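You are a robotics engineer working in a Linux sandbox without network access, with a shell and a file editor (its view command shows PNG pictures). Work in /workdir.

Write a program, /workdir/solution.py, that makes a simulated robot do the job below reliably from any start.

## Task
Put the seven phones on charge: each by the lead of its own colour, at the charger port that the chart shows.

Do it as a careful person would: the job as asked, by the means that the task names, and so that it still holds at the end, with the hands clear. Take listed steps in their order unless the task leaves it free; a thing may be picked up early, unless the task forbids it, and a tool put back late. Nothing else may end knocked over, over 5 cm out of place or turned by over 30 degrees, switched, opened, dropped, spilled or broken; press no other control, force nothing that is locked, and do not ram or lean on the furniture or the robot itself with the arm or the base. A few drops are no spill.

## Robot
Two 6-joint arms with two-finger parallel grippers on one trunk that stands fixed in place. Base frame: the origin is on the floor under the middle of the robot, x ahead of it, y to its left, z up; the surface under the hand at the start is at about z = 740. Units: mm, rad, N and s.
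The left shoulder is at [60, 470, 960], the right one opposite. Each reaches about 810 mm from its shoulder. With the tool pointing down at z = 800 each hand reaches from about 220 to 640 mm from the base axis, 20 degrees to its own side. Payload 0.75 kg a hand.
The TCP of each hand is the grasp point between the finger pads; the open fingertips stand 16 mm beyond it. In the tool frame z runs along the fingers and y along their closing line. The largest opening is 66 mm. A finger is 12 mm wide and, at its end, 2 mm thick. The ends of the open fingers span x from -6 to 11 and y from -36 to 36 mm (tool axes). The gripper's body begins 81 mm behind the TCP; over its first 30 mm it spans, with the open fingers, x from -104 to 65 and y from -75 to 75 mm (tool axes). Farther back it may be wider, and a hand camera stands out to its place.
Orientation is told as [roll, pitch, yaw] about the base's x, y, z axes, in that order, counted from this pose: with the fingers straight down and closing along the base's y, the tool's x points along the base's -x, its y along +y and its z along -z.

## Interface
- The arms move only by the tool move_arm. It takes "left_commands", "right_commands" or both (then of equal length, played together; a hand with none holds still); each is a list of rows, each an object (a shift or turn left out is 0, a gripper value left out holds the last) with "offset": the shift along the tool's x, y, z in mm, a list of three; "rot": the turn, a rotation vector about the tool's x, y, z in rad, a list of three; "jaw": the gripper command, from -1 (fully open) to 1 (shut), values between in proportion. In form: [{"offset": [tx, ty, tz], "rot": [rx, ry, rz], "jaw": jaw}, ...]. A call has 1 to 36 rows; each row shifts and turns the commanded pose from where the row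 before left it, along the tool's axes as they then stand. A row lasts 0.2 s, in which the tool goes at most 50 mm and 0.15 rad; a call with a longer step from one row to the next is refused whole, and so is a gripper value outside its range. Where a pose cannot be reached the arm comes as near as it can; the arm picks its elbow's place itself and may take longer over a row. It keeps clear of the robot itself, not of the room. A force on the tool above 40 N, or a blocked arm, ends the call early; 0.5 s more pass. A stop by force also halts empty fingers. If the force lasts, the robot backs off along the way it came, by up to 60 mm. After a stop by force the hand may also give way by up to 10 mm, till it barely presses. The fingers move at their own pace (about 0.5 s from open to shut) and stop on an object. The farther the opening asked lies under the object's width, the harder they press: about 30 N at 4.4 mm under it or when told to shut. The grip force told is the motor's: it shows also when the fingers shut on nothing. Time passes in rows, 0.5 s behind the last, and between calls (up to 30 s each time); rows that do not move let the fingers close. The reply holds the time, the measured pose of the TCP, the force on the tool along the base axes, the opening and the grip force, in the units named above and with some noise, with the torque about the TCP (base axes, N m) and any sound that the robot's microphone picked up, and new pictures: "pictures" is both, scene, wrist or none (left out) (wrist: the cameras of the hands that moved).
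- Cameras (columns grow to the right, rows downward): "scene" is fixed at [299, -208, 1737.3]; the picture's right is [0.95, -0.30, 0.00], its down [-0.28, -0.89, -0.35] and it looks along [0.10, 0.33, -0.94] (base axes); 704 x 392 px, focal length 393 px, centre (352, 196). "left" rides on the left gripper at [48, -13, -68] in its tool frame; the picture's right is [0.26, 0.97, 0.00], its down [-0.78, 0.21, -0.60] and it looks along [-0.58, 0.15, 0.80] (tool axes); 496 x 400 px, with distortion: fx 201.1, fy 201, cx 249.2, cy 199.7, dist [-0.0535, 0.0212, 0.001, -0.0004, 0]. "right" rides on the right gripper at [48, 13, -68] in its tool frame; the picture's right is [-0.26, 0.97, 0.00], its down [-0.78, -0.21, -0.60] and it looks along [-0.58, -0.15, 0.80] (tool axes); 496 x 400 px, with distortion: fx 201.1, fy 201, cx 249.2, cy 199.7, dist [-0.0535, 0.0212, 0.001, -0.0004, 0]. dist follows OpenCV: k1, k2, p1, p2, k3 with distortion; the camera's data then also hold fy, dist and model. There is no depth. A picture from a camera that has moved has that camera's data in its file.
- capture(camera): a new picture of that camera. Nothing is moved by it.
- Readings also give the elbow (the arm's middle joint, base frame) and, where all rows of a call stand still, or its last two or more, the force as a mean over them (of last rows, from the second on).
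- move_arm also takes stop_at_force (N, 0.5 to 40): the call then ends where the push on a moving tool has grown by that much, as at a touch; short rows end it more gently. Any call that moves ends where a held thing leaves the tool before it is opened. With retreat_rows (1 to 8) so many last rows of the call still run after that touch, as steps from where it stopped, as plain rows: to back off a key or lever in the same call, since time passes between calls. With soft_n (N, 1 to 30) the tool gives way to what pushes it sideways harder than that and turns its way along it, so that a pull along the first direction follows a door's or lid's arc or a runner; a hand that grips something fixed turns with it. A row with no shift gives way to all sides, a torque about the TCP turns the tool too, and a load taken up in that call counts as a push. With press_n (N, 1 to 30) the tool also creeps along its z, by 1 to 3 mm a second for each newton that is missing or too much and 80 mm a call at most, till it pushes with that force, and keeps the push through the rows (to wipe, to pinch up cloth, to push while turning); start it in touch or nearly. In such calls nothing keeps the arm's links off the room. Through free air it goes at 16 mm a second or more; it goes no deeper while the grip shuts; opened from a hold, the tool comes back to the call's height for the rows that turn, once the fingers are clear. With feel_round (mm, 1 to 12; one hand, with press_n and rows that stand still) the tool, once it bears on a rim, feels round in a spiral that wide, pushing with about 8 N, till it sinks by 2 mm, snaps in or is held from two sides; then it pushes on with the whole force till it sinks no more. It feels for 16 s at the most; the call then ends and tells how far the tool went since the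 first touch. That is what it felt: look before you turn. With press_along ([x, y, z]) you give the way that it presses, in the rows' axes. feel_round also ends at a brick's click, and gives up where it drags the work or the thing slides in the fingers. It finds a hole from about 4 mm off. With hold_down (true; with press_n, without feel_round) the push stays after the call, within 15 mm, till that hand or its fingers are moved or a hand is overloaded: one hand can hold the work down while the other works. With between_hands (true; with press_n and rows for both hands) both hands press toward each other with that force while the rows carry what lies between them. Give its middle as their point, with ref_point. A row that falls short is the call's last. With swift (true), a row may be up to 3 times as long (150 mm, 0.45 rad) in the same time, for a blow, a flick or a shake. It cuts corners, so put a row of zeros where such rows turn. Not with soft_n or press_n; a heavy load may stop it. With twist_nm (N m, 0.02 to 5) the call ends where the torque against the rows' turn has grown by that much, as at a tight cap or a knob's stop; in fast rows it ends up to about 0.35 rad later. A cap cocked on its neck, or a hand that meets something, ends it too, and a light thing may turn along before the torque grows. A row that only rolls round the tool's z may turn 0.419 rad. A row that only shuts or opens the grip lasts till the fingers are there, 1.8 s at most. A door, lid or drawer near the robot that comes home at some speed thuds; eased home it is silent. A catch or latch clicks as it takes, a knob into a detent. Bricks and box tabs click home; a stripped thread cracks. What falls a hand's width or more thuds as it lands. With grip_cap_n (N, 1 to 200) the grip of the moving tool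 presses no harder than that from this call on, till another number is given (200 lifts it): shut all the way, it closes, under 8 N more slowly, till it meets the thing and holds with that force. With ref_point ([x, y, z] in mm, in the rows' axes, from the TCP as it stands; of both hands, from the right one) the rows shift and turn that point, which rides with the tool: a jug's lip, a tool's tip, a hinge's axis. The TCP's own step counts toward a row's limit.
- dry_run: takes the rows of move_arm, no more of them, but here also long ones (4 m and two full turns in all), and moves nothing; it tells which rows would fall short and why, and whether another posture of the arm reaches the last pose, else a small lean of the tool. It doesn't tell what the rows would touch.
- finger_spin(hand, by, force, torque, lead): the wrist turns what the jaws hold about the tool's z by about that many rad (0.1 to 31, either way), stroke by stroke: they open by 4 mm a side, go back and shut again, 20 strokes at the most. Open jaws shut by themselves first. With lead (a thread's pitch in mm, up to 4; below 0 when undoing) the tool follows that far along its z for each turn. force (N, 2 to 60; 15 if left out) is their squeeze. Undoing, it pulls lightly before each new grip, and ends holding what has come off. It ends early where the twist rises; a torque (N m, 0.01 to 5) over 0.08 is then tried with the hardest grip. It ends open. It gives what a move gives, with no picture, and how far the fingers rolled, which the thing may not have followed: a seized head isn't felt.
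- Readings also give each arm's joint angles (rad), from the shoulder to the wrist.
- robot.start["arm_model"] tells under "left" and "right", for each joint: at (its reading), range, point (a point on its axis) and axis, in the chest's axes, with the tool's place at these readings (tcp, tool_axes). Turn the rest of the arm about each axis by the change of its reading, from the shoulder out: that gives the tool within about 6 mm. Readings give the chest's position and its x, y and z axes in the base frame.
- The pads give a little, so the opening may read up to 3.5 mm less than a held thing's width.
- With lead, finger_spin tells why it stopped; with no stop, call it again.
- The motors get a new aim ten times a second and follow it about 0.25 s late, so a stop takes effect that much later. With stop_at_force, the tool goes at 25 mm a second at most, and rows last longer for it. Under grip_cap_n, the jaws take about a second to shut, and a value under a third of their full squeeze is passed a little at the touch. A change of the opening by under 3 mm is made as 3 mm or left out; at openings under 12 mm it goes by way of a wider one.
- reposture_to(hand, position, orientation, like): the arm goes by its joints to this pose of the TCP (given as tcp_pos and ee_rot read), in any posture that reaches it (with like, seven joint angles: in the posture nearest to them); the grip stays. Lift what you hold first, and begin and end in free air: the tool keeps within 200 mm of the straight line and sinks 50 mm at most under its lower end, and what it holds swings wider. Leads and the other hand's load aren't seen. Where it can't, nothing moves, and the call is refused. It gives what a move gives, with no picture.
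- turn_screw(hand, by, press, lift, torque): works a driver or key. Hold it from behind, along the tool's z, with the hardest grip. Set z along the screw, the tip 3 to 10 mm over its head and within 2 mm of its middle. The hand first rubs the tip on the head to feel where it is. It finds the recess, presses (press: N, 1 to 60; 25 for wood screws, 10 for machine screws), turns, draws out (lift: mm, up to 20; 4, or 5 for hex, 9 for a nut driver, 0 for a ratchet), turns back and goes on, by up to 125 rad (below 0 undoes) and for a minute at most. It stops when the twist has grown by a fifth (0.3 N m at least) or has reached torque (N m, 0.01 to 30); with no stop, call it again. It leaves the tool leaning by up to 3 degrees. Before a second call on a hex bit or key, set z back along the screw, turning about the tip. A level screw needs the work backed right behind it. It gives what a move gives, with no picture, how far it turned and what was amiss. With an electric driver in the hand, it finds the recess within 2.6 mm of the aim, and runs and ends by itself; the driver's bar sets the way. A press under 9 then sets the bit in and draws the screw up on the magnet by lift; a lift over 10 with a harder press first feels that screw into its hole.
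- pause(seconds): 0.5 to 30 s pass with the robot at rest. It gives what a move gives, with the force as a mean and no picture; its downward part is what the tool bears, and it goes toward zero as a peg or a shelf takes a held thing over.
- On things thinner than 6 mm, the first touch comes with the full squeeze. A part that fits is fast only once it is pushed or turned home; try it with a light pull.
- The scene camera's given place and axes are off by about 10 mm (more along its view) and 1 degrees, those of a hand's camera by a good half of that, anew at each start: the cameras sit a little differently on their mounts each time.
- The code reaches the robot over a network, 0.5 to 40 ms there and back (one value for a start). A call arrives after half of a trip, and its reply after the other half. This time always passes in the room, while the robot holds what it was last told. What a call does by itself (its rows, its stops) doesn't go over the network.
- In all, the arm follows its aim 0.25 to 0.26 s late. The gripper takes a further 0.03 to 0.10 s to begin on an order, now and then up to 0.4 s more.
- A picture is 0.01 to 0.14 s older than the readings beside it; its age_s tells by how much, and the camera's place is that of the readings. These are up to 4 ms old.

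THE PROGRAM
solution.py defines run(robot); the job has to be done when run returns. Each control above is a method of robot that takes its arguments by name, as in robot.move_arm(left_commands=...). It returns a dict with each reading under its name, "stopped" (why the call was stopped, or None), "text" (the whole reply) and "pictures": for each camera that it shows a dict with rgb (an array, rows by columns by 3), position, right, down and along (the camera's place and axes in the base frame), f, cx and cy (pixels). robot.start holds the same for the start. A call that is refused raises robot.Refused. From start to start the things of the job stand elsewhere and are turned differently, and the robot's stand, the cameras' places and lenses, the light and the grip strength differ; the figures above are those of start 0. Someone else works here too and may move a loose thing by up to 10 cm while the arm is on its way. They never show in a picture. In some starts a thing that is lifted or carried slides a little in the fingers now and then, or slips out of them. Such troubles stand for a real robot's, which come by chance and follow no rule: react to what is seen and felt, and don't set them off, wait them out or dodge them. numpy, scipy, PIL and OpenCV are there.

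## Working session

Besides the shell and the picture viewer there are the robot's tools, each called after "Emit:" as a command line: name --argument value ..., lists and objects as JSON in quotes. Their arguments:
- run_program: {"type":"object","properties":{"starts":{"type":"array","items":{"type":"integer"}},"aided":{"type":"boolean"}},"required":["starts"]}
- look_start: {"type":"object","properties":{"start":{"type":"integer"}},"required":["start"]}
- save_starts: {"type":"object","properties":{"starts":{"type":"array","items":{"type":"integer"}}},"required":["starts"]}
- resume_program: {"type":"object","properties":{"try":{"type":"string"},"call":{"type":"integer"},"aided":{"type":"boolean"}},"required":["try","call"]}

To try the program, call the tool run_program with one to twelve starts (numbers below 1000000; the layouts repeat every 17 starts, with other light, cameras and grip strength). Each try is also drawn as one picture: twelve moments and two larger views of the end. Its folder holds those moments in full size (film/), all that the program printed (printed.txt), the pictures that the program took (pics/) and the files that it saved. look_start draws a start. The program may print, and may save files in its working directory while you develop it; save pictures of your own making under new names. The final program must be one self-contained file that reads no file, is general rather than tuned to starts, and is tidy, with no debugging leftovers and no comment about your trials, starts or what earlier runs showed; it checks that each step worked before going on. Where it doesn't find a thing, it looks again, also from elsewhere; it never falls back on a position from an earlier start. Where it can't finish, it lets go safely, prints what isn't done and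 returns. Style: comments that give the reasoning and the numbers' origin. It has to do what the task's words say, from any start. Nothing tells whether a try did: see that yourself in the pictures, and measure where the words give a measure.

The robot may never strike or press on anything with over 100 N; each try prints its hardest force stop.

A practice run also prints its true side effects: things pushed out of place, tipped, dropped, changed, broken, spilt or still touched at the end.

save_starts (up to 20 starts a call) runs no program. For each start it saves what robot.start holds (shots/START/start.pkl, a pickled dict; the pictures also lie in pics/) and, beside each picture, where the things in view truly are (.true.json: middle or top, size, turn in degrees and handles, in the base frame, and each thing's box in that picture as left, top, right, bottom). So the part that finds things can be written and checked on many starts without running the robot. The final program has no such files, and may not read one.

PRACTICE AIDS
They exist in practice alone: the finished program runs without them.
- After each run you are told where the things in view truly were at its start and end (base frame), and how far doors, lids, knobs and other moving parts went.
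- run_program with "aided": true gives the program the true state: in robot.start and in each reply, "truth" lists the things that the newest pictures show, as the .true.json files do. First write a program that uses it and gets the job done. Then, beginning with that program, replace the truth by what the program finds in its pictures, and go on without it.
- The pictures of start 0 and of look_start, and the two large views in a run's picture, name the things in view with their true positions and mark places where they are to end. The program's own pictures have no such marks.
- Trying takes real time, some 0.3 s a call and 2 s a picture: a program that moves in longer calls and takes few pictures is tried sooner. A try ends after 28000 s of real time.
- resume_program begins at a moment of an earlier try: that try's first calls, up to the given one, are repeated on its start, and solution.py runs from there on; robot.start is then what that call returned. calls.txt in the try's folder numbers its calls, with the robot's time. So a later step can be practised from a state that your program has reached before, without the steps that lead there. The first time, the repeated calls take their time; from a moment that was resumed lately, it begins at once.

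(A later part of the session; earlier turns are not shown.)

```bash
cd /workdir; cat src/d_arm.py
```

```text
# ---------------------------------------------------------------- the arms

DOWN = np.diag([-1.0, 1.0, -1.0])  # the tool's axes with the fingers straight down
JOINTS = [0, 1, 3, 4, 5, 6]  # the third of the seven readings belongs to no joint


def aim(point, lean, heading=0.0):
    """A hand pose whose fingers lean forward from straight down and face along `heading`."""
    return Pose(turn(heading * Z) @ turn(-lean * Y) @ DOWN, point)


class Chain:
    """One arm's kinematics, from the robot's own model."""

    def __init__(self, start, side):
        model = start["arm_model"][side]
        chest = np.array(start["chest position"])
        self.at = np.array(model["at"])[JOINTS]
        self.limits = np.array(model["range"])[JOINTS]
        self.points = np.array(model["point"])[JOINTS] + chest
        self.axes = unit(np.array(model["axis"])[JOINTS])
        self.tool = Pose(Rotation.from_matrix(np.array(model["tool_axes"]).T).as_matrix(), model["tcp"] + chest)

    def forward(self, q):
        """Tool pose and its Jacobian."""
        link, points, axes = Pose(), [], []
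        for point, axis, R in zip(self.points, self.axes, turn(self.axes * (q - self.at)[:, None])):
            points.append(link(point))
            axes.append(link.R @ axis)
            link = link @ Pose(R, point - R @ point)
        tool = link @ self.tool
        return tool, np.vstack([np.cross(axes, tool.p - np.array(points)).T, np.array(axes).T])

    def solve(self, pose, q):
        """Joint angles near q that give this pose, or None."""
        q = np.array(q, float)
        for _ in range(40):
            tool, J = self.forward(q)
            step = np.linalg.lstsq(J, pose.minus(tool), rcond=None)[0]
            if abs(step).max() < 1e-6:
                return q
            q += step * min(1, 0.4 / abs(step).max())
        return None

    def posture(self, pose):
        """The one set of joint angles for this pose with the elbow up and the wrist bent its usual way."""
        away = pose.p - self.points[0]
        turned = self.axes[0, 2] * np.arctan2(away[1], away[0])
        q = self.solve(pose, [turned, 0.6, 1.6, -0.5, 0.8, turned + 0.5])
        if q is not None and np.sin(q[4]) < 0:
            q = self.solve(pose, q * [1, 1, 1, 1, -1, 1] + [0, 0, 0, np.pi, 0, np.pi])
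        if q is None:
            return None
        q = (q + np.pi) % (2 * np.pi) - np.pi
        return q if ((q > self.limits[:, 0] + 0.02) & (q < self.limits[:, 1] - 0.02)).all() else None


class Arm:
    """Moves one hand in the station's frame and learns, from every picture, where it truly is.

    A Kalman filter holds the station's place in the base frame (x, y, z, yaw), the six joints'
    zero errors, what is left of the camera mount's error, and a small local error (gear play)
    that fades as the hand moves on.
    """
    STATIC = np.r_[100, 100, 4, 0.2, np.array([1.2, 0.6, 0.6, 3.5, 2, 3.5]) * DEG, [0.7] * 3, [0.3 * DEG] * 3]
    LOCAL = np.r_[[0.5] * 3, [0.15 * DEG] * 3]
    STIFFNESS = 1e3 * np.array([76, 220, 232, 58, 120, 20])  # N mm per rad, from torque and lag in a push

    def __init__(self, robot, side):
        self.robot, self.side = robot, side
        self.sign = 1 if side == "left" else -1
        self.chain = Chain(robot.start, side)
        self.mount = nominal_mount(side)
        self.state = np.r_[500.0, 100.0, TABLE_Z, np.zeros(19)]  # a rough middle of the table
        self.doubt = np.diag(np.r_[self.STATIC, self.LOCAL] ** 2)
        self.q = self.wood = None
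        self.read(robot.start)
        self.command = self.told

    def read(self, reply):
        def own(name):
            return np.array(reply[f"{self.side}_{name}"], float)
        self.told = Pose(Rotation.from_euler("xyz", own("ee_rot")).as_matrix() @ DOWN, own("tcp_pos"))
        # Joint readings come in steps of 0.1 degree, 1 mm at the hand; the pose reads ten times finer.
        coarse = own("joint angles")[JOINTS]
        tool, J = self.chain.forward(coarse)
        weighted = J.T @ spread([0.05] * 3, [0.03 * DEG] * 3)
        q = coarse + np.linalg.solve(weighted @ J + spread([0.1 * DEG] * 6), weighted @ self.told.minus(tool))
        if self.q is not None:
            keep = np.r_[np.ones(16), np.full(6, np.exp(-abs(q - self.q).sum() / 0.3))]
            self.state *= keep
            self.doubt = self.doubt * np.outer(keep, keep) + np.diag(np.r_[np.zeros(16), self.LOCAL ** 2] * (1 - keep ** 2))
        self.q, self.reply = q, reply
        self.opening, self.force = float(own("opening")), own("force")

    @staticmethod
    def station_in_base(state):
        return Pose(turn(state[3] * Z), state[:3])

    def camera_at(self, q, state):
        tool = self.chain.forward(q + state[4:10])[0]
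        return (self.station_in_base(state).inv() @ tool @ self.mount.moved(state[10:16])).moved(state[16:])

    @property
    def camera(self):
        return self.camera_at(self.q, self.state)

    @property
    def hand(self):
        return self.camera @ self.mount.inv()

    def joints_for(self, hand):
        """The readings at which the fingers would truly have this pose, or None."""
        camera = (hand @ self.mount).moved(-self.state[16:])
        q = self.chain.posture(self.station_in_base(self.state) @ camera @ self.mount.moved(self.state[10:16]).inv())
        return None if q is None else q - self.state[4:10]

    # ---- seeing

    def picture(self):
        pictures = self.reply["pictures"] or self.robot.capture(camera=self.side)["pictures"]
        picture = Picture(pictures[self.side])
        picture.fingers = finger_mask(picture, self.mount, self.opening)
        self.wood = wood_in(picture) if self.wood is None else self.wood
        picture.balanced = (picture.rgb * WOOD / self.wood).astype(np.float32)
        return picture

    def camera_slopes(self):
        camera = self.camera
        return slopes(lambda step: self.camera_at(self.q, self.state + step).minus(camera), len(self.state))

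    def learn(self, fit):
        """Takes in a measured camera pose."""
        before = self.state
        noise = np.linalg.inv(fit.information + spread([1e3] * 3, [10] * 3))
        for _ in range(3):
            H = self.camera_slopes()
            gain = self.doubt @ H.T @ np.linalg.inv(H @ self.doubt @ H.T + noise)
            self.state = before + gain @ (fit.pose.minus(self.camera) + H @ (self.state - before))
        self.doubt = self.doubt - gain @ H @ self.doubt

    def locate(self, picture, afresh=False, covered=0):
        """Matches the station to the picture and learns from it. Returns the fit, or None."""
        hidden = cv2.dilate(picture.fingers | covered, np.ones((7, 7)))

        def usable(camera, edges, uv):
            return ~behind_charger(camera.p, edges.points) & (sample(hidden, uv) == 0)

        H = self.camera_slopes()
        doubt = H @ self.doubt @ H.T
        if afresh:
            guesses = search_station(picture, self.told @ self.mount, hidden)
            prior = spread([20] * 3, [3 * DEG] * 3)
        else:
            draws = np.random.default_rng(0).multivariate_normal(np.zeros(6), doubt, 12)
            guesses = [self.camera] + [self.camera.moved(1.5 * draw) for draw in draws]
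            prior = np.linalg.inv(9 * doubt)
        fits = []
        for guess in guesses:
            fits.append(fit_edges([(picture, picture.value, STATION, usable)], guess, prior, (5, 4, 3, 2, 2, 1.5, 1.5)))
            if fits[-1].share > 0.8 and not afresh:
                break
        # A right match seats over 80 % of the edges that leads do not cover, a wrong one under half.
        fit = max(fits, key=lambda f: len(f.seated), default=None)
        if fit is None or fit.share < 0.55 or len(fit.seated) < 25:
            return None
        self.learn(fit)
        return fit

    # ---- moving

    def rows_to(self, pose, pace=35.0, count=1):
        """Rows that take the command straight to this base-frame pose at `pace` mm a row."""
        start, change, rows = self.command, pose.minus(self.command), []
        count = max(count, int(np.ceil(max(np.linalg.norm(change[:3]) / pace, np.linalg.norm(change[3:]) / 0.12))))
        for k in range(1, count + 1):
            # The robot keeps only tenths of a millimetre of a row, so the rest is carried on.
            step = self.command.inv() @ start.moved(change * k / count)
            offset, rot = step.p.round(1), turn_vector(step.R).round(3)
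            rows.append({"offset": offset.tolist(), "rot": rot.tolist()})
            self.command = self.command @ Pose(turn(rot), offset)
        return rows

    def play(self, rows, look=False, **options):
        for first in range(0, len(rows), 36):
            last = first + 36 >= len(rows)
            self.read(self.robot.move_arm(**{f"{self.side}_commands": rows[first:first + 36]}, **options,
                                          **({"pictures": "wrist"} if look and last else {})))
            if self.reply["stopped"]:
                self.command = self.told
                return False
        return True

    def finish(self, rows, opening=None, look=False):
        """Plays the rows, with the fingers going to `opening` on the way, and comes to rest."""
        # A picture is older than its readings, so the arm must stand still before it is taken.
        rows = rows + [{}, {}]
        if opening is not None:
            rows[0]["jaw"] = 1 - opening / 33
        if not self.play(rows, look):
            raise Trouble(f"the {self.side} hand met something")

    def needs(self, hand):
        q = self.joints_for(hand)
        if q is None:
            raise Trouble(f"the {self.side} hand cannot reach {hand.p.round()}")
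        return q

    def go(self, *hands, pace=20.0, **more):
        """Straight through these hand poses."""
        self.finish([row for hand in hands for row in self.rows_to(self.chain.forward(self.needs(hand))[0], pace)], **more)

    def swing(self, q, **more):
        """To these joint angles by the joints, which never folds the wrist through its dead point."""
        start = self.chain.solve(self.command, self.q)
        start = self.q if start is None else start
        way = self.chain.forward(q)[0].p - self.command.p
        count = int(max(abs(q - start).max() / 0.12, np.linalg.norm(way) / 32)) + 1
        self.finish([row for k in range(1, count + 1)
                     for row in self.rows_to(self.chain.forward(start + (q - start) * k / count)[0], 45.0)], **more)

    def travel(self, hand, **more):
        self.swing(self.needs(hand), **more)

    def nudge(self, shift, pace=10.0, **more):
        """Shifts the command, and so keeps what earlier nudges did against the joints' friction."""
        self.finish(self.rows_to(self.command.shifted(turn(self.state[3] * Z) @ shift), pace, 2), **more)

    def grip(self, opening, look=False):
        self.finish([{}], opening, look)

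    def ease(self, hand):
        """Degrees to spare at this pose before the wrist's dead point, a joint's stop or a straight elbow."""
        q = self.joints_for(hand)
        if q is None:
            return -np.inf
        stops = np.minimum(q - self.chain.limits[:, 0], self.chain.limits[:, 1] - q).min()
        return min(q[4] - 8 * DEG, 2 * (stops - 2 * DEG), (q[2] - 30 * DEG) / 2, (130 * DEG - abs(q[3])) / 3) / DEG

    def give(self, point, force):
        """How far the command must lie beyond the hand (base frame) to push with `force` at its `point`."""
        tool, J = self.chain.forward(self.q)
        force = turn(self.state[3] * Z) @ force
        return J @ (J.T @ np.r_[force, np.cross(tool.R @ point, force)] / self.STIFFNESS)


class Trouble(Exception):
    """A step did not work out."""
```

```bash
cd /workdir; cat src/e_hold.py src/f_job.py; cat dev/devbase.py dev/e4.py dev/mk.sh
```

```text
# ---------------------------------------------------------------- one plug in one hand

FINGERTIP = np.array([[-0.4, 0, 16], [9.3, 0, 16]])  # its front and rear corner, tool frame
CARRY_Z = 85.0  # plugs travel 20 mm above the phones


def grasp(plug, lean, back=15.0):
    """The hand in the plug's frame: fingertips `back` mm behind its shoulder and as low as its underside."""
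    hand = aim([0, 0, 0], lean)
    tips = hand(FINGERTIP)
    return hand.shifted([-back - tips[:, 0].mean(), 0, -plug.height / 2 - tips[:, 2].min()])


class Hold:
    """A plug between the fingers; `inside` is its pose in the hand's frame."""

    def __init__(self, arm, colour, plug, inside):
        self.arm, self.colour, self.plug, self.inside = arm, colour, plug, inside

    @property
    def tip(self):
        return (self.arm.hand @ self.inside)(self.plug.tongue * X)

    def hand_for(self, tip, heading=0.0):
        """The hand pose that holds the plug level with its tip at this point."""
        return Pose(turn(heading * Z), tip) @ Pose(p=-self.plug.tongue * X) @ self.inside.inv()

    def check(self):
        # The pads give by about half a millimetre; the two kinds of plug differ by nearly four.
        if abs(self.arm.opening + 0.5 - self.plug.width) > 1.3:
            raise Trouble(f"the fingers are {self.arm.opening} mm apart, not on the {self.plug.name} plug")

    def measure(self):
        """Finds the plug anew between the fingers, and the hand in the station's frame, in the last picture."""
        arm = self.arm
        self.check()
        picture = arm.picture()
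        near = finger_mask(picture, arm.mount, arm.opening, [np.sign(arm.mount.p[1])])
        # The fingers leave it free only to slide and pivot in their own plane.
        prior = spread(3, 0.3, 3, 1 * DEG, 5 * DEG, 1 * DEG)
        fit = fit_plug(picture, arm.mount, self.colour, self.plug, self.inside, prior, hidden=near)
        note('measure', fit.share, len(fit.seated), (self.inside.inv() @ fit.pose).minus(Pose()) * SC)
        snap(picture, arm.mount, self.plug, fit.pose)
        if fit.share < 0.6:
            raise Trouble("the plug cannot be made out between the fingers")
        self.inside = fit.pose
        self.locate(picture)

    def locate(self, picture):
        covered = picture.cover([(self.arm.mount.inv() @ self.inside)(body_corners(self.plug, 1.0))])
        c=self.arm.hand
        fit = self.arm.locate(picture, covered=covered)
        note('locate', fit and (fit.share, len(fit.seated), self.arm.hand.minus(c)*SC))

    def line_up(self, mouth):
        """Brings the tip up to the mouth."""
        arm = self.arm
        arm.go(self.hand_for(mouth - 40 * X), look=True)
        self.measure()
        arm.go(self.hand_for(mouth - 15 * X), pace=10, look=True)
        self.locate(arm.picture())
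        # While all joints keep turning one way their friction stays the same, so small
        # corrections are followed; once one reverses, the hand sticks for millimetres.
        for gap in (10, 7, 5, 3.5, 2.5):
            arm.nudge((mouth - gap * X - self.tip) * [1, 0.6, 0.6])
            note('  gap', gap, self.tip - mouth, arm.force)
        lag = 0.0
        while lag < 2.0 and self.tip[0] < mouth[0] + 3:
            before = self.tip[0]
            arm.nudge(X + (mouth - self.tip) * [0, 0.6, 0.6])
            lag = max(0.0, lag + 1 - (self.tip[0] - before))
            note('  feel', lag, self.tip - mouth, arm.force)

    def push(self, mouth):
        """Pushes straight in, ever harder. Returns how deep the tip went beyond its first touch."""
        arm, touch, free = self.arm, self.tip, self.arm.command
        point = self.inside(self.plug.tongue * X)
        aside = np.zeros(3)
        for force in np.arange(2, 31, 2.0):
            # Pivoting between the pads, the plug would buckle sideways unless the hand is held to its line.
            aside = 0.8 * aside + 0.6 * (touch - self.tip) * [0, 1, 1]
            ahead = turn(arm.state[3] * Z) @ (aside + (self.tip - touch) * X)
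            arm.finish(arm.rows_to(free.shifted(ahead).moved(arm.give(point, force * X)), 10, 2))
            note('  push', force, self.tip - mouth, arm.force, tru(arm.reply, f'{self.plug.name} {self.colour} plug'))
            if np.linalg.norm(arm.force) > 33:
                break
        depth = self.tip[0] - touch[0]
        arm.finish(arm.rows_to(free.shifted(turn(arm.state[3] * Z) @ ((depth - 2) * X)), 10), look=True)
        note('  relaxed', self.tip - mouth, arm.force, tru(arm.reply, f'{self.plug.name} {self.colour} plug'))
        snap(arm.picture(), arm.mount, self.plug, self.inside)
        return depth

    def let_go(self):
        arm = self.arm
        arm.grip(self.plug.width + 12)
        arm.nudge(-55 * arm.hand.R[:, 2], pace=15)


# ---------------------------------------------------------------- the job

LEANS = np.arange(15, 46, 5) * DEG
SURVEY = [np.array([x, y, 0.0]) for x, y in ((-50, 330), (-180, 330), (-180, 110), (-50, 110),
                                             (-50, -110), (-180, -110), (-180, -330), (-50, -330))]


class Job:
    def __init__(self, robot):
        self.robot = robot
        self.arms = [Arm(robot, "left"), Arm(robot, "right")]
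        self.parked = set()
        self.seen = {}  # (colour, plug): where it lay when it was last seen
        self.seated = {}  # (colour, plug): the mouth that it was put into

    # ---- taking turns

    def park(self, arm):
        if arm not in self.parked:
            arm.swing(arm.chain.posture(aim([300, 450 * arm.sign, 1000], 0)))
            self.parked.add(arm)

    def use(self, arm):
        """Both hands work over the same strip of table, so the idle one waits beside its shoulder."""
        self.park(self.arms[arm.side == "left"])
        self.parked.discard(arm)
        return arm

    def calibrate(self, arm):
        self.use(arm)
        arm.swing(arm.chain.posture(aim([400, 400, 850] if arm.side == "left" else [370, -150, 850], -20 * DEG)),
                  opening=66, look=True)
        shots = [(arm.picture(), arm.opening)]
        arm.grip(34, look=True)
        arm.mount = fit_mount(arm.side, shots + [(arm.picture(), arm.opening)])
        arm.swing(arm.chain.posture(aim([420, 150 if arm.side == "left" else 0, 910], 42 * DEG)), opening=66, look=True)
        fit = arm.locate(arm.picture(), afresh=True)
        note('lock', arm.side, fit.share, arm.mount.minus(nominal_mount(arm.side)) * SC)
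        y, s = (75 if arm.side == "left" else -130), arm.sign
        for point, lean, heading in (((-60, y, 140), 35, 0), ((-30, y + 50 * s, 115), 20, 0), ((-80, y + 80 * s, 100), 15, -20),
                                     ((-80, y - 40 * s, 90), 35, 15), ((-70, y, 70), 35, 0)):
            arm.travel(aim(point, lean * DEG, s * heading * DEG), look=True)
            c=arm.hand
            fit = arm.locate(arm.picture())
            note('  cal', fit and (fit.share, len(fit.seated), arm.hand.minus(c)*SC))
        arm.nudge(50 * Z)
        note(arm.state*np.r_[1,1,1,[57.3]*7,SC,SC])

    # ---- finding plugs

    def overlook(self, spot, height):
        """A picture from straight above this spot, by the hand that gets there with least ado."""
        def view(arm, slant):
            # With the fingers 8 degrees back from the line of sight, they hide nothing near the spot.
            hand = aim([0, 0, 0], (slant - 8) * DEG)
            hand = hand.shifted(spot + height * (turn(-slant * DEG * Y) @ Z) - hand(arm.mount.p))
            return min(arm.ease(hand), 8) - 3 * (arm in self.parked) - slant / 8, arm, hand

        _, arm, hand = max((view(arm, slant) for arm in self.arms for slant in (0, 10, 20, 30, 40)), key=lambda v: v[0])
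        self.use(arm).travel(hand, opening=66, look=True)
        picture = arm.picture()
        arm.locate(picture)
        return arm, picture

    def sightings(self, arm, picture, colour, around, radius):
        """Plugs of this colour on the table, without those that stick in their sockets."""
        plugged = [arm.camera.inv()(body_corners(plug, 3.0) + mouth)
                   for (name, plug), mouth in self.seated.items() if name == colour]
        return spot_plugs(picture, arm.camera, colour, around, radius, picture.cover(plugged))

    def survey(self):
        best = {}
        for spot in SURVEY:
            arm, picture = self.overlook(spot, 230)
            for colour in COLOURS:
                for one in self.sightings(arm, picture, colour, spot, 170):
                    note('  seen', spot, colour, one.plug.name, one.score, one.pose.p, one.pose.heading / DEG)
                    if one.score > best.get((colour, one.plug), 0):
                        best[colour, one.plug], self.seen[colour, one.plug] = one.score, one.pose

    def find(self, colour, plug):
        last = self.seen.get((colour, plug), Pose(p=[-100, 0, 0]))(-plug.length / 2 * X) * [1, 1, 0]
        for spot, height in [(last, 170)] + [(spot, 230) for spot in sorted(SURVEY, key=lambda s: np.linalg.norm(s - last))]:
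            arm, picture = self.overlook(spot, height)
            for one in self.sightings(arm, picture, colour, spot, 170):
                note('  find', spot, colour, one.plug.name, one.score, one.pose.p, one.pose.heading / DEG)
                if one.plug is plug:
                    snap(picture, arm.camera, plug, one.pose)
                    self.seen[colour, plug] = one.pose
                    return one.pose
        raise Trouble(f"the {plug.name} {colour} plug is not to be seen")

    # ---- handling plugs

    def plan(self, plug, source, target):
        """The ease, arm and lean with which one grasp best takes the plug from one pose to the other."""
        def ease(arm, lean):
            hand = grasp(plug, lean)
            return min(arm.ease(source @ hand), arm.ease(target @ hand), 14) - abs(lean / DEG - 30) / 10
        return max(((ease(arm, lean), arm, lean) for arm in self.arms for lean in LEANS), key=lambda option: option[0])

    def pick(self, arm, colour, plug, pose, lean):
        def level(pose):
            return Pose(turn(pose.heading * Z), pose.p * [1, 1, 0] + plug.height / 2 * Z) @ grasp(plug, lean)

        self.use(arm).travel(level(pose).shifted(70 * Z), opening=66)
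        for height, reach in ((45, 10), (14, 5)):
            arm.go(level(pose).shifted(height * Z), opening=66 if height > 20 else plug.width + 16, look=True)
            picture = arm.picture()
            arm.locate(picture)
            fit = fit_plug(picture, arm.camera, colour, plug, pose, spread(4, 4, 1, 3 * DEG, 3 * DEG, 6 * DEG), reach)
            note('  aim', fit.share, len(fit.seated), fit.pose.minus(pose) * SC, fit.pose.p)
            snap(picture, arm.camera, plug, fit.pose)
            if fit.share < 0.5:
                raise Trouble(f"the {plug.name} {colour} plug is not where it was seen")
            pose = fit.pose
        for height in (7, 3, -1):
            arm.nudge(level(pose).p + height * Z - arm.hand.p)
            note('  down', height, arm.hand.minus(level(pose)) * SC, arm.force)
        arm.grip(0)
        note('  grip', arm.opening, arm.reply[arm.side + '_grasp_force'], arm.hand.minus(level(pose)) * SC)
        inside = (arm.hand.inv() @ pose).minus(grasp(plug, lean).inv()) * [1, 0, 1, 0, 1, 0]
        hold = Hold(arm, colour, plug, grasp(plug, lean).inv().moved(inside))
        hold.check()
        arm.nudge((CARRY_Z - pose.p[2]) * Z, pace=15)
        return hold

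    def connect(self, colour, plug, mouth):
        pose = self.find(colour, plug)
        ease, arm, lean = self.plan(plug, pose, Pose(p=mouth))
        note('plan', ease, arm.side, lean / DEG)
        if ease < 0:
            staging = Pose(p=[-110, -100, plug.height / 2])
            ease, arm, lean = self.plan(plug, pose, staging)
            note('relay', ease, arm.side, lean / DEG)
            hold = self.pick(arm, colour, plug, pose, lean)
            tip = staging(plug.tongue * X)
            arm.travel(hold.hand_for(tip * [1, 1, 0] + CARRY_Z * Z))
            arm.go(hold.hand_for(tip + 10 * Z))
            arm.nudge(tip - hold.tip)
            hold.let_go()
            arm.nudge(40 * Z)
            self.seen[colour, plug] = staging
            return self.connect(colour, plug, mouth)
        hold = self.pick(arm, colour, plug, pose, lean)
        arm.travel(hold.hand_for((mouth - 55 * X) * [1, 1, 0] + CARRY_Z * Z))
        arm.go(hold.hand_for(mouth - 55 * X))
        hold.line_up(mouth)
        hold.push(mouth)
        hold.let_go()
        self.seated[colour, plug] = mouth
        arm.nudge(30 * Z)
        arm, picture = self.overlook((mouth - 20 * X) * [1, 1, 0], mouth[2] + 120)
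        fit = fit_plug(picture, arm.camera, colour, plug, Pose(p=mouth), spread(4, 1, 0.7, 2 * DEG, 3 * DEG, 4 * DEG))
        snap(picture, arm.camera, plug, fit.pose)
        note('RESULT', colour, plug.name, fit.share, fit.pose.minus(Pose(p=mouth)) * SC, tru(arm.reply, f'{plug.name} {colour} plug'))


import pickle, time, os, sys
np.set_printoptions(suppress=True, linewidth=200, precision=2, legacy='1.25')
SC=np.r_[1,1,1,57.3,57.3,57.3]
DBG=[];LOG=[];SNAPS=[];NOTE=[];CALL=[0]
class Spy:
    """records every call"""
    def __init__(s,robot): s.robot=robot;s.start=robot.start;s.Refused=robot.Refused;s.n=0
    def __getattr__(s,name):
        f=getattr(s.robot,name)
        def g(**k):
            r=f(**k);s.n+=1;CALL[0]=s.n;LOG.append(dict(n=s.n,name=name,args=k,r=r));return r
        return g
def fmt(x):
    if isinstance(x,(float,np.floating)): return '%.2f'%x
    if isinstance(x,tuple): return '('+' '.join(fmt(y) for y in x)+')'
    return str(x)
def note(*a):
    with open('notes.txt','a') as f: f.write('#%d '%CALL[0]+' '.join(fmt(x) for x in a)+'\n')
def show(pic,cam,items,sc=3,box=None):
    im=cv2.resize(pic.rgb[:,:,::-1],None,fx=sc,fy=sc,interpolation=cv2.INTER_CUBIC).clip(0,255).astype(np.uint8)
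    for plug,pose in items:
        e=plug_outline(plug,(pose.inv()@cam).p);uv=pic.pixels(cam.inv()(pose(e.points)))
        for u in uv[::2]: cv2.circle(im,(int((u[0]+.5)*sc),int((u[1]+.5)*sc)),1,(255,255,0) if plug is WIDE else (255,0,255),-1)
        u=pic.pixels(cam.inv()(pose([plug.tongue,0,0])));cv2.circle(im,(int((u[0]+.5)*sc),int((u[1]+.5)*sc)),1,(0,0,255),-1)
    if box:
        u=pic.pixels(cam.inv()(items[0][1]([-8,0,0])));im=cv2.getRectSubPix(im,(box*sc,box*sc),(float(u[0]*sc),float(u[1]*sc)))
    return im[::-1,::-1].copy()
def snap(pic,cam,plug,pose):
    os.makedirs('snaps',exist_ok=True);im=show(pic,cam,[(plug,pose)],3,100);cv2.putText(im,str(CALL[0]),(3,14),0,.5,(255,255,255),1)
    SNAPS.append(0);cv2.imwrite('snaps/%04d_%d.png'%(CALL[0],len(SNAPS)),im)
def save_job(job,name=None,**more):
    key=lambda d,f:{(c,p.name):f(v) for (c,p),v in d.items()}
    pickle.dump(dict(arms={a.side:dict(state=a.state,doubt=a.doubt,wood=a.wood,mount=(a.mount.R,a.mount.p),command=(a.command.R,a.command.p)) for a in job.arms},
      parked=[a.side for a in job.parked],seen=key(job.seen,lambda v:(v.R,v.p)),seated=key(job.seated,lambda v:v),more=more),open(name or 'job%d.pkl'%CALL[0],'wb'))
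def load_job(job,name):
    d=pickle.load(open(name,'rb'));P={'wide':WIDE,'narrow':NARROW}
    for a in job.arms:
        v=d['arms'][a.side];a.state=v['state'];a.doubt=v['doubt'];a.wood=v['wood'];a.mount=Pose(*v['mount']);a.command=Pose(*v['command'])
    job.parked={a for a in job.arms if a.side in d['parked']}
    job.seen={(c,P[p]):Pose(*v) for (c,p),v in d['seen'].items()};job.seated={(c,P[p]):v for (c,p),v in d['seated'].items()}
    return d['more']
def dump(start=None):
    for l in LOG:
        for p in l['r']['pictures'].values(): p['rgb']=np.asarray(p['rgb'],np.uint8)
    pickle.dump((start,LOG),open('log.pkl','wb'))
def tru(r,name):
    for t in r.get('truth') or []:
        if t['name']==name: return t['centre'],t['yaw'],t['tilt']
def extra(r):
    return [l for l in r['text'].split('\n') if not l.startswith(('left','right','chest','clock'))]
PORTS=dict(red=2,white=1,green=5,yellow=3,blue=4,purple=7,orange=6);SLOTS=dict(zip('red white green yellow blue purple orange'.split(),range(7)))
def run(robot):
    robot=Spy(robot);job=Job(robot)
    try:
        for a in job.arms[::-1]: job.calibrate(a)
        job.survey();save_job(job)
        for plug in (WIDE,NARROW):
            for c in 'yellow green purple red white blue orange'.split():
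                note('=====',c,plug.name,time.process_time())
                job.connect(c,plug,port_place(PORTS[c]) if plug is WIDE else socket_place(SLOTS[c]));save_job(job)
    finally: dump(robot.start)
#!/bin/bash
cd /workdir; cat src/[a-y]_*.py dev/devbase.py "$@" > solution.py; python -c "import ast;ast.parse(open('solution.py').read())"
```

View /workdir/start0/pics/000_scene.png

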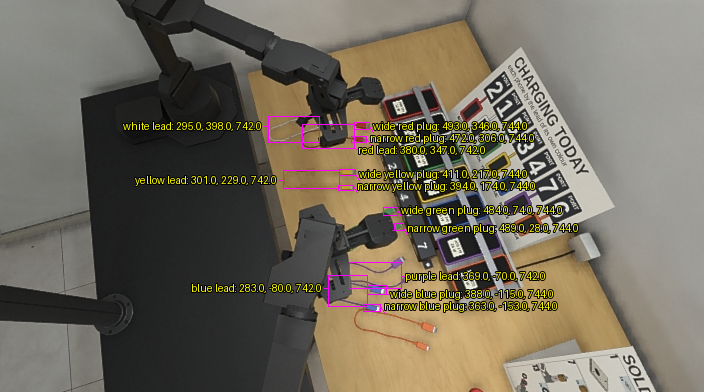

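```bash
cd /workdir; ls runs/017*/ runs/017*/film; cat dev/lib.py dev/pics.py dev/snaps.py dev/mont.py; cat runs/017*/notes.txt | sed -n 95,175p
```

```text
runs/017_start8/:
calls.txt
film
film.png
job102.pkl
job139.pkl
job178.pkl
job217.pkl
job29.pkl
job66.pkl
log.pkl
notes.txt
pics
printed.txt
snaps
solution.py

runs/017_start8/film:
00_0s.png
01_26s.png
02_51s.png
03_75s.png
04_99s.png
05_125s.png
06_149s.png
07_186s.png
08_233s.png
09_293s.png
10_364s.png
11_441s.png
import pickle,glob,time,sys
exec(''.join(open(f).read() for f in sorted(glob.glob('/workdir/src/[a-y]_*.py'))))
exec(open('/workdir/dev/devbase.py').read())
def told(r,s): return Pose(Rotation.from_euler('xyz',r[s+'_ee_rot']).as_matrix()@DOWN,r[s+'_tcp_pos'])
def replay(logs,start,s,cmd=None):
    "yields log entry, commanded pose"
    cmd=cmd or told(start,s)
    for l in logs:
        for row in l['args'].get(s+'_commands',[]): cmd=cmd@Pose(turn(np.round(row.get('rot',[0,0,0]),3)),np.round(row.get('offset',[0,0,0]),1))
        if s+'_commands' in l['args']:
            if l['r']['stopped']: cmd=told(l['r'],s)
            yield l,cmd
class Fake:
    def __init__(s,start): s.start=start;s.n=0
def grid(ims,cols,out='v/a.png'):
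    ims=list(ims)
    while len(ims)%cols: ims.append(np.zeros_like(ims[0]))
    cv2.imwrite(out,np.vstack([np.hstack(ims[i:i+cols]) for i in range(0,len(ims),cols)]))
def note(*a): print(*[fmt(x) for x in a])
def views(run,upto=9999):
    "replays the calibration of a Job run; yields (call, arm, picture, log entry)"
    start,logs=pickle.load(open(glob.glob(f'/workdir/runs/{run}*')[0]+'/log.pkl','rb'))
    arms={s:Arm(Fake(start),s) for s in('left','right')};sh={s:[] for s in arms}
    for l in logs:
        if l['n']>upto: break
        for s,a in arms.items():
            if s+'_commands' not in l['args']: continue
            a.read(l['r'])
            if s not in l['r']['pictures']: continue
            p=a.picture();sh[s].append((p,a.opening))
            if len(sh[s])==2: a.mount=fit_mount(s,sh[s])
            if len(sh[s])>2: a.locate(p,len(sh[s])==3);yield l['n'],a,p,l
import sys,glob,cv2,pickle,numpy as np
# run cols scale calls...
run=glob.glob(f'/workdir/runs/{sys.argv[1]}*')[0];cols=int(sys.argv[2]);sc=float(sys.argv[3])
_,logs=pickle.load(open(run+'/log.pkl','rb'));ims=[]
for n in map(int,sys.argv[4:]):
    l=[l for l in logs if l['n']<=n and l['r']['pictures']][-1]
    for k,p in l['r']['pictures'].items():
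        im=p['rgb'][:,:,::-1]
        if k!='scene': im=im[::-1,::-1]
        im=cv2.resize(im,(int(496*sc),int(400*sc)),interpolation=cv2.INTER_CUBIC);cv2.putText(im,str(l['n']),(3,16),0,.6,(0,255,255),1);ims.append(im)
while len(ims)%cols: ims.append(np.zeros_like(ims[0]))
cv2.imwrite('/workdir/v/a.png',np.vstack([np.hstack(ims[i:i+cols]) for i in range(0,len(ims),cols)]))
import sys,glob,cv2,numpy as np
run=glob.glob(f'/workdir/runs/{sys.argv[1]}*')[0] if '_' not in sys.argv[1] else '/workdir/runs/'+sys.argv[1]
a,b=(int(sys.argv[2]),int(sys.argv[3])) if len(sys.argv)>3 else (0,9999)
ims=[cv2.imread(f) for f in sorted(glob.glob(run+'/snaps/*.png')) if a<=int(f.split('/')[-1][:4])<=b]
cols=int(sys.argv[4]) if len(sys.argv)>4 else 6
while len(ims)%cols: ims.append(np.zeros_like(ims[0]))
cv2.imwrite('/workdir/v/a.png',np.vstack([np.hstack(ims[i:i+cols]) for i in range(0,len(ims),cols)]))
import sys,cv2,numpy as np
# usage: mont.py out cols scale [rot] files...
out,cols,sc=sys.argv[1],int(sys.argv[2]),float(sys.argv[3]);fs=sys.argv[4:]
ims=[]
for f in fs:
    im=cv2.imread(f)
    if ('left' in f or 'right' in f) and im.shape[:2]==(400,496): im=cv2.rotate(im,cv2.ROTATE_180)
    im=cv2.resize(im,None,fx=sc,fy=sc,interpolation=cv2.INTER_CUBIC if sc>1 else cv2.INTER_AREA)
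    cv2.putText(im,f.split('/')[-1][:-4],(5,18),0,0.6,(0,255,255),2);ims.append(im)
h=max(i.shape[0] for i in ims);w=max(i.shape[1] for i in ims)
ims=[cv2.copyMakeBorder(i,0,h-i.shape[0],0,w-i.shape[1],0) for i in ims]
while len(ims)%cols: ims.append(np.zeros_like(ims[0]))
cv2.imwrite(out,np.vstack([np.hstack(ims[i:i+cols]) for i in range(0,len(ims),cols)]))
#90   push 2.00 [ 0.91 -0.76  0.31] [-5.6  1.8  2.8] ([494.0, 44.0, 760.0] -90.00 91)
#91   push 4.00 [ 1.68 -0.68  0.16] [-13.4   9.9   2.8] ([495.0, 44.0, 760.0] -90.00 91)
#92   push 6.00 [ 3.01 -0.75  0.33] [-12.4   6.9   2.5] ([496.0, 44.0, 760.0] -90.00 91)
#93   push 8.00 [ 4.09 -0.75  0.29] [-15.8   6.9   2.7] ([497.0, 44.0, 760.0] -90.00 91)
#94   push 10.00 [ 7.92 -0.44  0.02] [-19.4   9.5   2.3] ([500.0, 44.0, 760.0] -90.00 91)
#95   push 12.00 [ 8.06 -0.76 -0.31] [-25.8  14.8   6.1] ([500.0, 44.0, 760.0] -90.00 90)
#96   push 14.00 [ 8.06 -0.56 -0.42] [-24.3   9.6   6.8] ([500.0, 44.0, 760.0] -90.00 90)
#97   push 16.00 [ 8.16 -0.71 -0.45] [-32.3  15.3   6.2] ([500.0, 44.0, 760.0] -90.00 90)
#98   relaxed [ 7.68 -0.31  0.14] [-0.9 -4.3  7.6] ([500.0, 44.0, 760.0] -90.00 91)
#102 RESULT green wide 0.99 [-0.69 -0.08 -0.    0.16  1.98 -0.71] ([500.0, 44.0, 760.0] -90.00 90)
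#102 ===== purple wide 12.19
#103   find [-144.83  -76.73    0.  ] purple wide 0.99 [-133.11  -69.99    4.72] 30.62
#103 plan 14.00 right 30.00
#106   aim 0.93 75 [-0.27 -0.15  0.37 -0.81 -1.5   0.09] [-133.38  -70.15    5.09]
#107   aim 0.89 72 [-0.08  0.21  0.54  1.45 -1.93  0.5 ] [-133.46  -69.94    5.63]
#108   down 7 [-0.04  1.69  7.85  0.19 -0.14 -0.42] [-1.1 -0.4  2. ]
#109   down 3 [ 0.87  1.9   4.46  0.35 -0.55 -0.28] [0.7 2.  2.2]
#110   down -1 [-0.04  0.61  0.85  0.53 -0.57 -0.32] [-1.5  0.5  6.4]
#111   grip 16.30 27.80 [ 3.28 -1.39  0.95  0.55 -0.68 -0.51]
#115 measure 0.74 39 [ 1.62  0.08 -0.22 -0.42  1.47  0.37]
#115 locate (0.81 99 [-0.23  0.01  0.14 -0.02  0.02  0.05])
#116 locate (0.76 103 [-0.27 -0.18 -0.24 -0.03  0.02  0.01])
#117   gap 10 [-10.57   1.    -0.16] [-6.9 -8.9  2.3]
#118   gap 7 [-6.32  0.44  0.39] [-6.7 -8.4  2.6]
#119   gap 5 [-4.5  -0.55  0.59] [-6.3 -8.3  2.4]
#120   gap 3.50 [-4.01  0.04 -0.12] [-6.6 -8.9  1.2]
#121   gap 2.50 [-2.89  0.49  0.42] [-7.1 -8.7  1.8]
#122   feel 0.30 [-2.19  0.64 -0.41] [-7.3 -8.8  2.1]
#123   feel 0.49 [-1.38 -0.25 -0.52] [-8.  -6.7  1.8]
#124   feel 1.31 [-1.2  -0.01 -0.47] [-8.1 -8.5  2.4]
#125   feel 2.10 [-0.99  0.04 -0.47] [-7.8 -9.1  1.5]
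#126   push 2.00 [-0.39  0.55 -0.26] [-6.3 -2.7  2.3] None
#127   push 4.00 [ 0.69  0.55 -0.51] [-8.6 -4.5  2.6] None
#128   push 6.00 [ 1.22  0.6  -0.45] [-15.6  -1.1   1.7] None
#129   push 8.00 [ 1.49  0.65 -0.95] [-18.4 -10.5   2.6] None
#130   push 10.00 [ 2.31  1.08 -0.82] [-17.2  -8.5   1.5] None
#131   push 12.00 [ 3.12  0.88 -0.69] [-20.1  -8.2   3.9] None
#132   push 14.00 [ 3.19  0.9  -0.67] [-23.6 -10.5   2.3] None
#133   push 16.00 [ 7.54  0.37 -0.28] [-22.1  -7.8   0.6] None
#134   push 18.00 [ 8.11  0.65 -1.5 ] [-30.6 -11.7   4.6] None
#135   relaxed [ 7.68  0.64 -1.84] [-0.1  2.1  2.8] None
#139 RESULT purple wide 0.78 [-0.66 -0.03  0.83 -0.93  0.78  1.46] None
#139 ===== red wide 14.02
#141   find [-187.2   202.96    0.  ] red narrow 0.87 [-151.73  170.95    4.25] 33.18
#141   find [-187.2   202.96    0.  ] red wide 0.87 [-175.53  209.95    4.56] 32.82
#141 plan 14.00 left 30.00
#143   aim 1.00 81 [-1.17  0.23  0.28  1.05 -1.33  0.88] [-176.69  210.18    4.84]
#144   aim 1.00 81 [ 0.03 -0.1  -0.36 -0.25  0.36 -0.02] [-176.67  210.08    4.47]
#145   down 7 [ 1.52 -1.03  7.84 -0.23 -0.55  0.18] [0.7 0.3 2.7]
#146   down 3 [ 0.09 -1.49  3.41 -0.52 -0.54  0.15] [ 2.5 -1.2  2.8]
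#147   down -1 [ 0.22 -1.8   1.34 -0.5  -0.92 -0.09] [-1.   0.1 13.5]
#148   grip 15.80 27.90 [-3.58  4.22  0.96  0.72 -0.76  0.28]
#152 measure 0.94 49 [-0.71  0.16  0.56  0.29  0.49  0.88]
#152 locate (0.94 60 [ 0.18  0.23  0.35  0.1  -0.03  0.01])
#153 locate (0.87 54 [ 0.61  0.11  0.37  0.1  -0.08  0.05])
#154   gap 10 [-9.62 -0.6   1.78] [-5.6  4.6  2. ]
#155   gap 7 [-7.65  0.12 -0.18] [-6.1  4.5  2.3]
#156   gap 5 [-5.38 -0.19  0.06] [-5.4  3.5  3. ]
#157   gap 3.50 [-2.88  0.26  0.35] [-6.3  4.4  1.9]
#158   gap 2.50 [-2.5  -0.   -0.36] [-5.5  3.9  3.1]
#159   feel 0.00 [-1.4  -0.7  -0.13] [-6.3  4.6  2.4]
#160   feel 0.79 [-1.19 -0.74 -0.13] [-6.8  4.8  3.8]
#161   feel 1.61 [-1.01 -0.87 -0.19] [-8.3  3.9  3.1]
#162   feel 2.52 [-0.92 -1.02 -0.09] [-6.5  2.8  3.5]
#163   push 2.00 [ 0.28 -0.63 -0.38] [-7.6  1.5  4.8] ([493.0, 181.0, 760.0] -90.00 91)
#164   push 4.00 [ 0.76 -0.59 -0.44] [-10.3   3.5   4.7] ([494.0, 182.0, 760.0] -90.00 91)
#165   push 6.00 [ 1.67 -0.29 -0.11] [-13.3   3.7   3.7] ([495.0, 182.0, 760.0] -90.00 91)
#166   push 8.00 [ 1.79 -0.33 -0.12] [-16.    5.    3.9] ([495.0, 182.0, 760.0] -90.00 91)
#167   push 10.00 [ 1.97 -0.37 -0.27] [-18.6   6.4   3.8] ([495.0, 182.0, 760.0] -90.00 90)
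#168   push 12.00 [ 2.75 -0.65 -0.52] [-22.3   5.9   4.3] ([496.0, 182.0, 760.0] -90.00 91)
#169   push 14.00 [ 5.24 -0.49 -0.55] [-18.3   4.9   1.1] ([498.0, 182.0, 760.0] -90.00 90)
#170   push 16.00 [ 7.71 -0.28 -0.37] [-23.    5.4   1.4] ([500.0, 182.0, 760.0] -90.00 91)
#171   push 18.00 [ 7.79 -0.41 -0.57] [-28.4   6.5   4.5] ([500.0, 182.0, 760.0] -90.00 90)
#172   push 20.00 [ 7.98 -0.52 -0.72] [-29.9   5.8   5.4] ([501.0, 182.0, 760.0] -90.00 90)
#173   push 22.00 [ 8.07 -0.59 -1.02] [-36.1   9.3   6.4] ([501.0, 182.0, 760.0] -90.00 90)
#174   relaxed [ 7.86 -0.15 -0.33] [-5.4 -0.3  7.9] ([500.0, 182.0, 760.0] -90.00 91)
#178 RESULT red wide 0.90 [-0.61  0.06  0.63 -0.04  1.41 -0.18] ([500.0, 182.0, 760.0] -90.00 91)
#178 ===== white wide 15.60
#179   find [-61.43 281.7    0.  ] white wide 0.95 [-48.21 282.07   4.17] 0.79
#179 plan 11.43 left 15.00
#181   aim 0.87 71 [-0.92 -0.04  0.93 -0.32  5.04  0.32] [-49.12 282.03   5.1 ]
```

```bash
cd /workdir; grep -n "RESULT\|find\|=====" runs/017*/notes.txt | cut -c1-150; python dev/pics.py 017 3 1.0 30 66 102 139 178 217 218 222 228
```

```text
41:#29 ===== yellow wide 9.18
42:#31   find [-50.54  57.5    0.  ] yellow wide 0.86 [-37.85  58.87   3.91] 2.80
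72:#66 RESULT yellow wide 0.90 [-0.68 -0.04 -0.14 -0.04  2.38  0.27] ([500.0, 136.0, 760.0] -90.00 90)
73:#66 ===== green wide 10.54
74:#67   find [-134.47   32.85    0.  ] green wide 0.94 [-120.81   35.      4.99] 9.27
104:#102 RESULT green wide 0.99 [-0.69 -0.08 -0.    0.16  1.98 -0.71] ([500.0, 44.0, 760.0] -90.00 90)
105:#102 ===== purple wide 12.19
106:#103   find [-144.83  -76.73    0.  ] purple wide 0.99 [-133.11  -69.99    4.72] 30.62
136:#139 RESULT purple wide 0.78 [-0.66 -0.03  0.83 -0.93  0.78  1.46] None
137:#139 ===== red wide 14.02
138:#141   find [-187.2   202.96    0.  ] red narrow 0.87 [-151.73  170.95    4.25] 33.18
139:#141   find [-187.2   202.96    0.  ] red wide 0.87 [-175.53  209.95    4.56] 32.82
171:#178 RESULT red wide 0.90 [-0.61  0.06  0.63 -0.04  1.41 -0.18] ([500.0, 182.0, 760.0] -90.00 91)
172:#178 ===== white wide 15.60
173:#179   find [-61.43 281.7    0.  ] white wide 0.95 [-48.21 282.07   4.17] 0.79
206:#217 RESULT white wide 0.82 [-1.09  0.28  0.39 -0.91 -1.35  0.09] ([500.0, 228.0, 759.0] -90.00 93)
207:#217 ===== blue wide 17.25
208:#219   find [-131.96 -175.6     0.  ] blue wide 0.89 [-118.55 -172.14    4.53] 14.95
217:#234   find [-123.65 -100.      0.  ] blue narrow 0.89 [-104.68 -219.26    3.58] -23.41
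218:#234   find [-123.65 -100.      0.  ] blue wide 0.83 [-107.45 -113.06    3.89] -6.26
```

View /workdir/v/a.png

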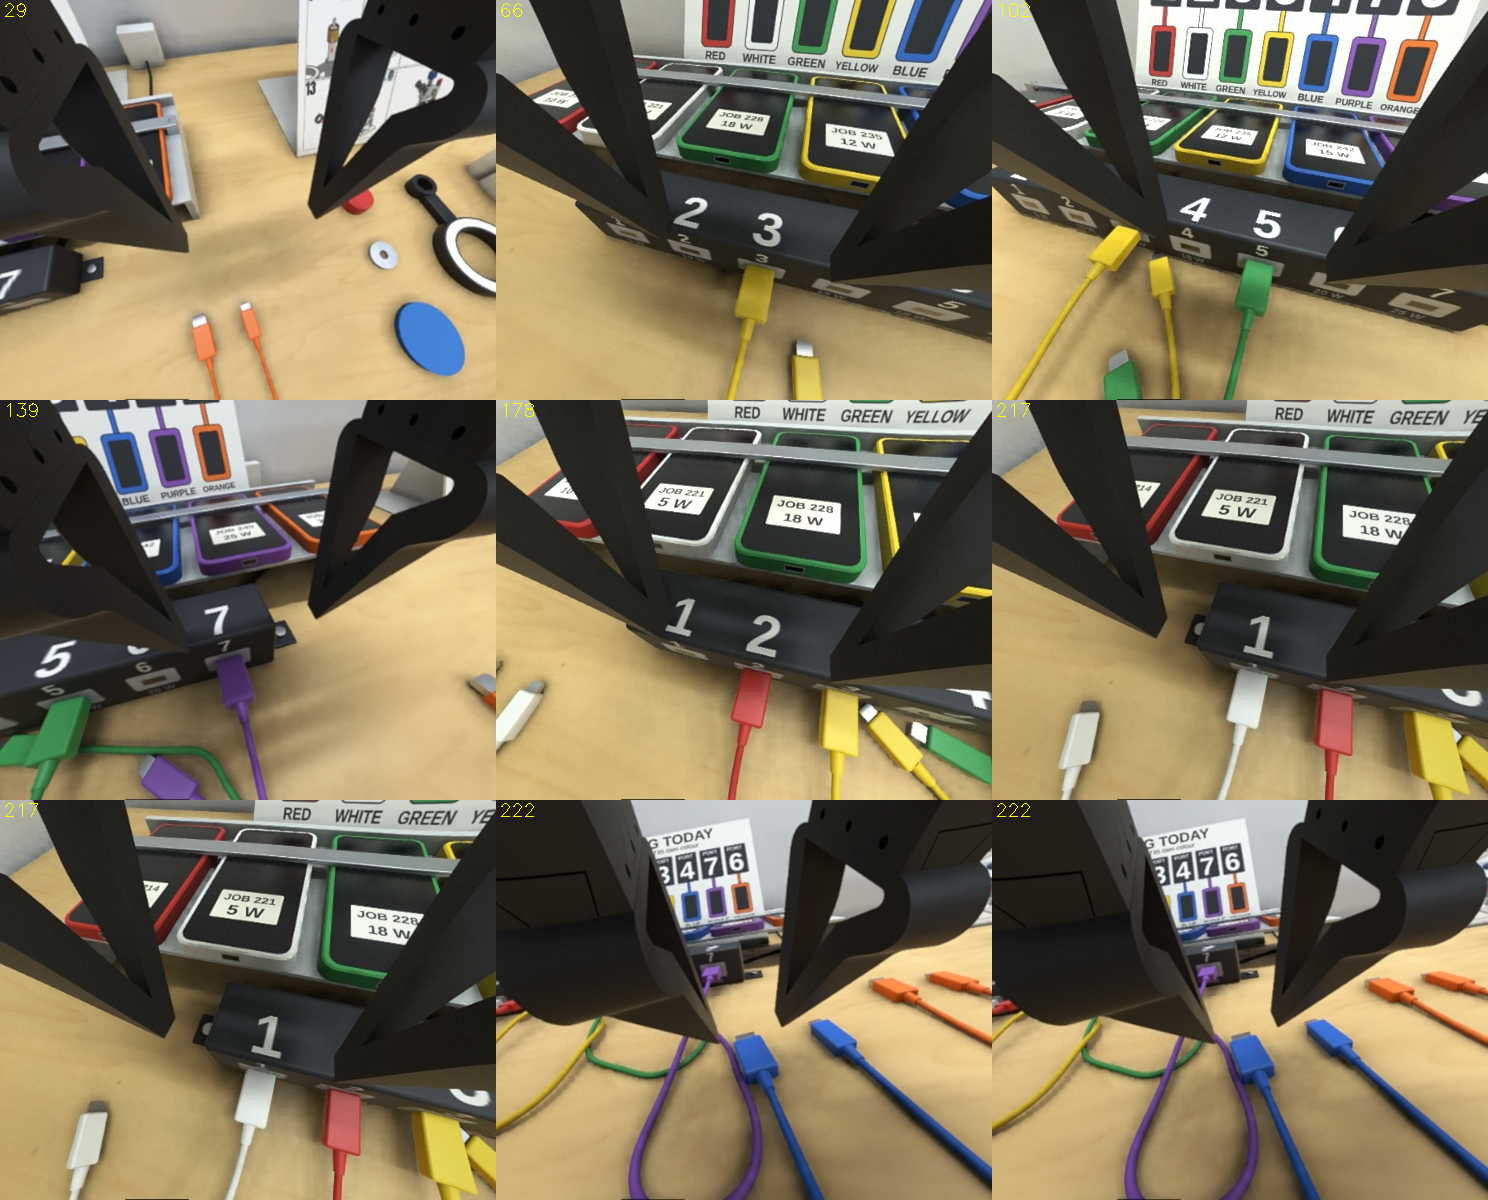

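```bash
cd /workdir; python -c "
import cv2,glob,numpy as np
fs=sorted(glob.glob('runs/017*/film/*.png'));print([cv2.imread(f).shape for f in fs[:2]])
ims=[cv2.imread(f) for f in fs[6:]]
cv2.imwrite('v/a.png',np.vstack([np.hstack(ims[i:i+2]) for i in (0,2,4)]))
"; tail -5 runs/017*/calls.txt | cut -c1-200; ls -la --time-style=full-iso runs/017*/
```

```text
[(400, 640, 3), (400, 640, 3)]
242 433.8 s move_arm
243 436.0 s move_arm
244 437.8 s move_arm
245 439.5 s move_arm
246 440.7 s move_arm
total 43216
drwxr-xr-x  5 agent agent     4096 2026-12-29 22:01:12.190658155 +0000 .
drwxr-xr-x 22 agent agent     4096 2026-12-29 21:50:38.902635009 +0000 ..
-rw-r--r--  1 agent agent     5014 1970-01-01 00:00:00.000000000 +0000 calls.txt
drwxr-xr-x  2 agent agent     4096 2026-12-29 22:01:12.002658148 +0000 film
-rw-r--r--  1 agent agent  1487163 1970-01-01 00:00:00.000000000 +0000 film.png
-rw-r--r--  1 agent agent    11755 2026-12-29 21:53:56.120421764 +0000 job102.pkl
-rw-r--r--  1 agent agent    11822 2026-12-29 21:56:17.404970433 +0000 job139.pkl
-rw-r--r--  1 agent agent    11886 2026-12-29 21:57:27.772101359 +0000 job178.pkl
-rw-r--r--  1 agent agent    11952 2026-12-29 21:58:38.997403303 +0000 job217.pkl
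-rw-r--r--  1 agent agent    11620 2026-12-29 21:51:36.523375205 +0000 job29.pkl
-rw-r--r--  1 agent agent    11688 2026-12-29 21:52:46.490639672 +0000 job66.pkl
-rw-r--r--  1 agent agent 42577361 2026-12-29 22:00:30.854656644 +0000 log.pkl
-rw-r--r--  1 agent agent    15562 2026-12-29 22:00:30.730656640 +0000 notes.txt
drwxr-xr-x  2 agent agent     4096 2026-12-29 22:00:30.645520369 +0000 pics
-rw-r--r--  1 agent agent      971 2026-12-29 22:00:30.858656644 +0000 printed.txt
drwxr-xr-x  2 agent agent     4096 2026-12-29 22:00:30.794656642 +0000 snaps
-rw-r--r--  1 agent agent    57661 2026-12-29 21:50:38.905210959 +0000 solution.py
```

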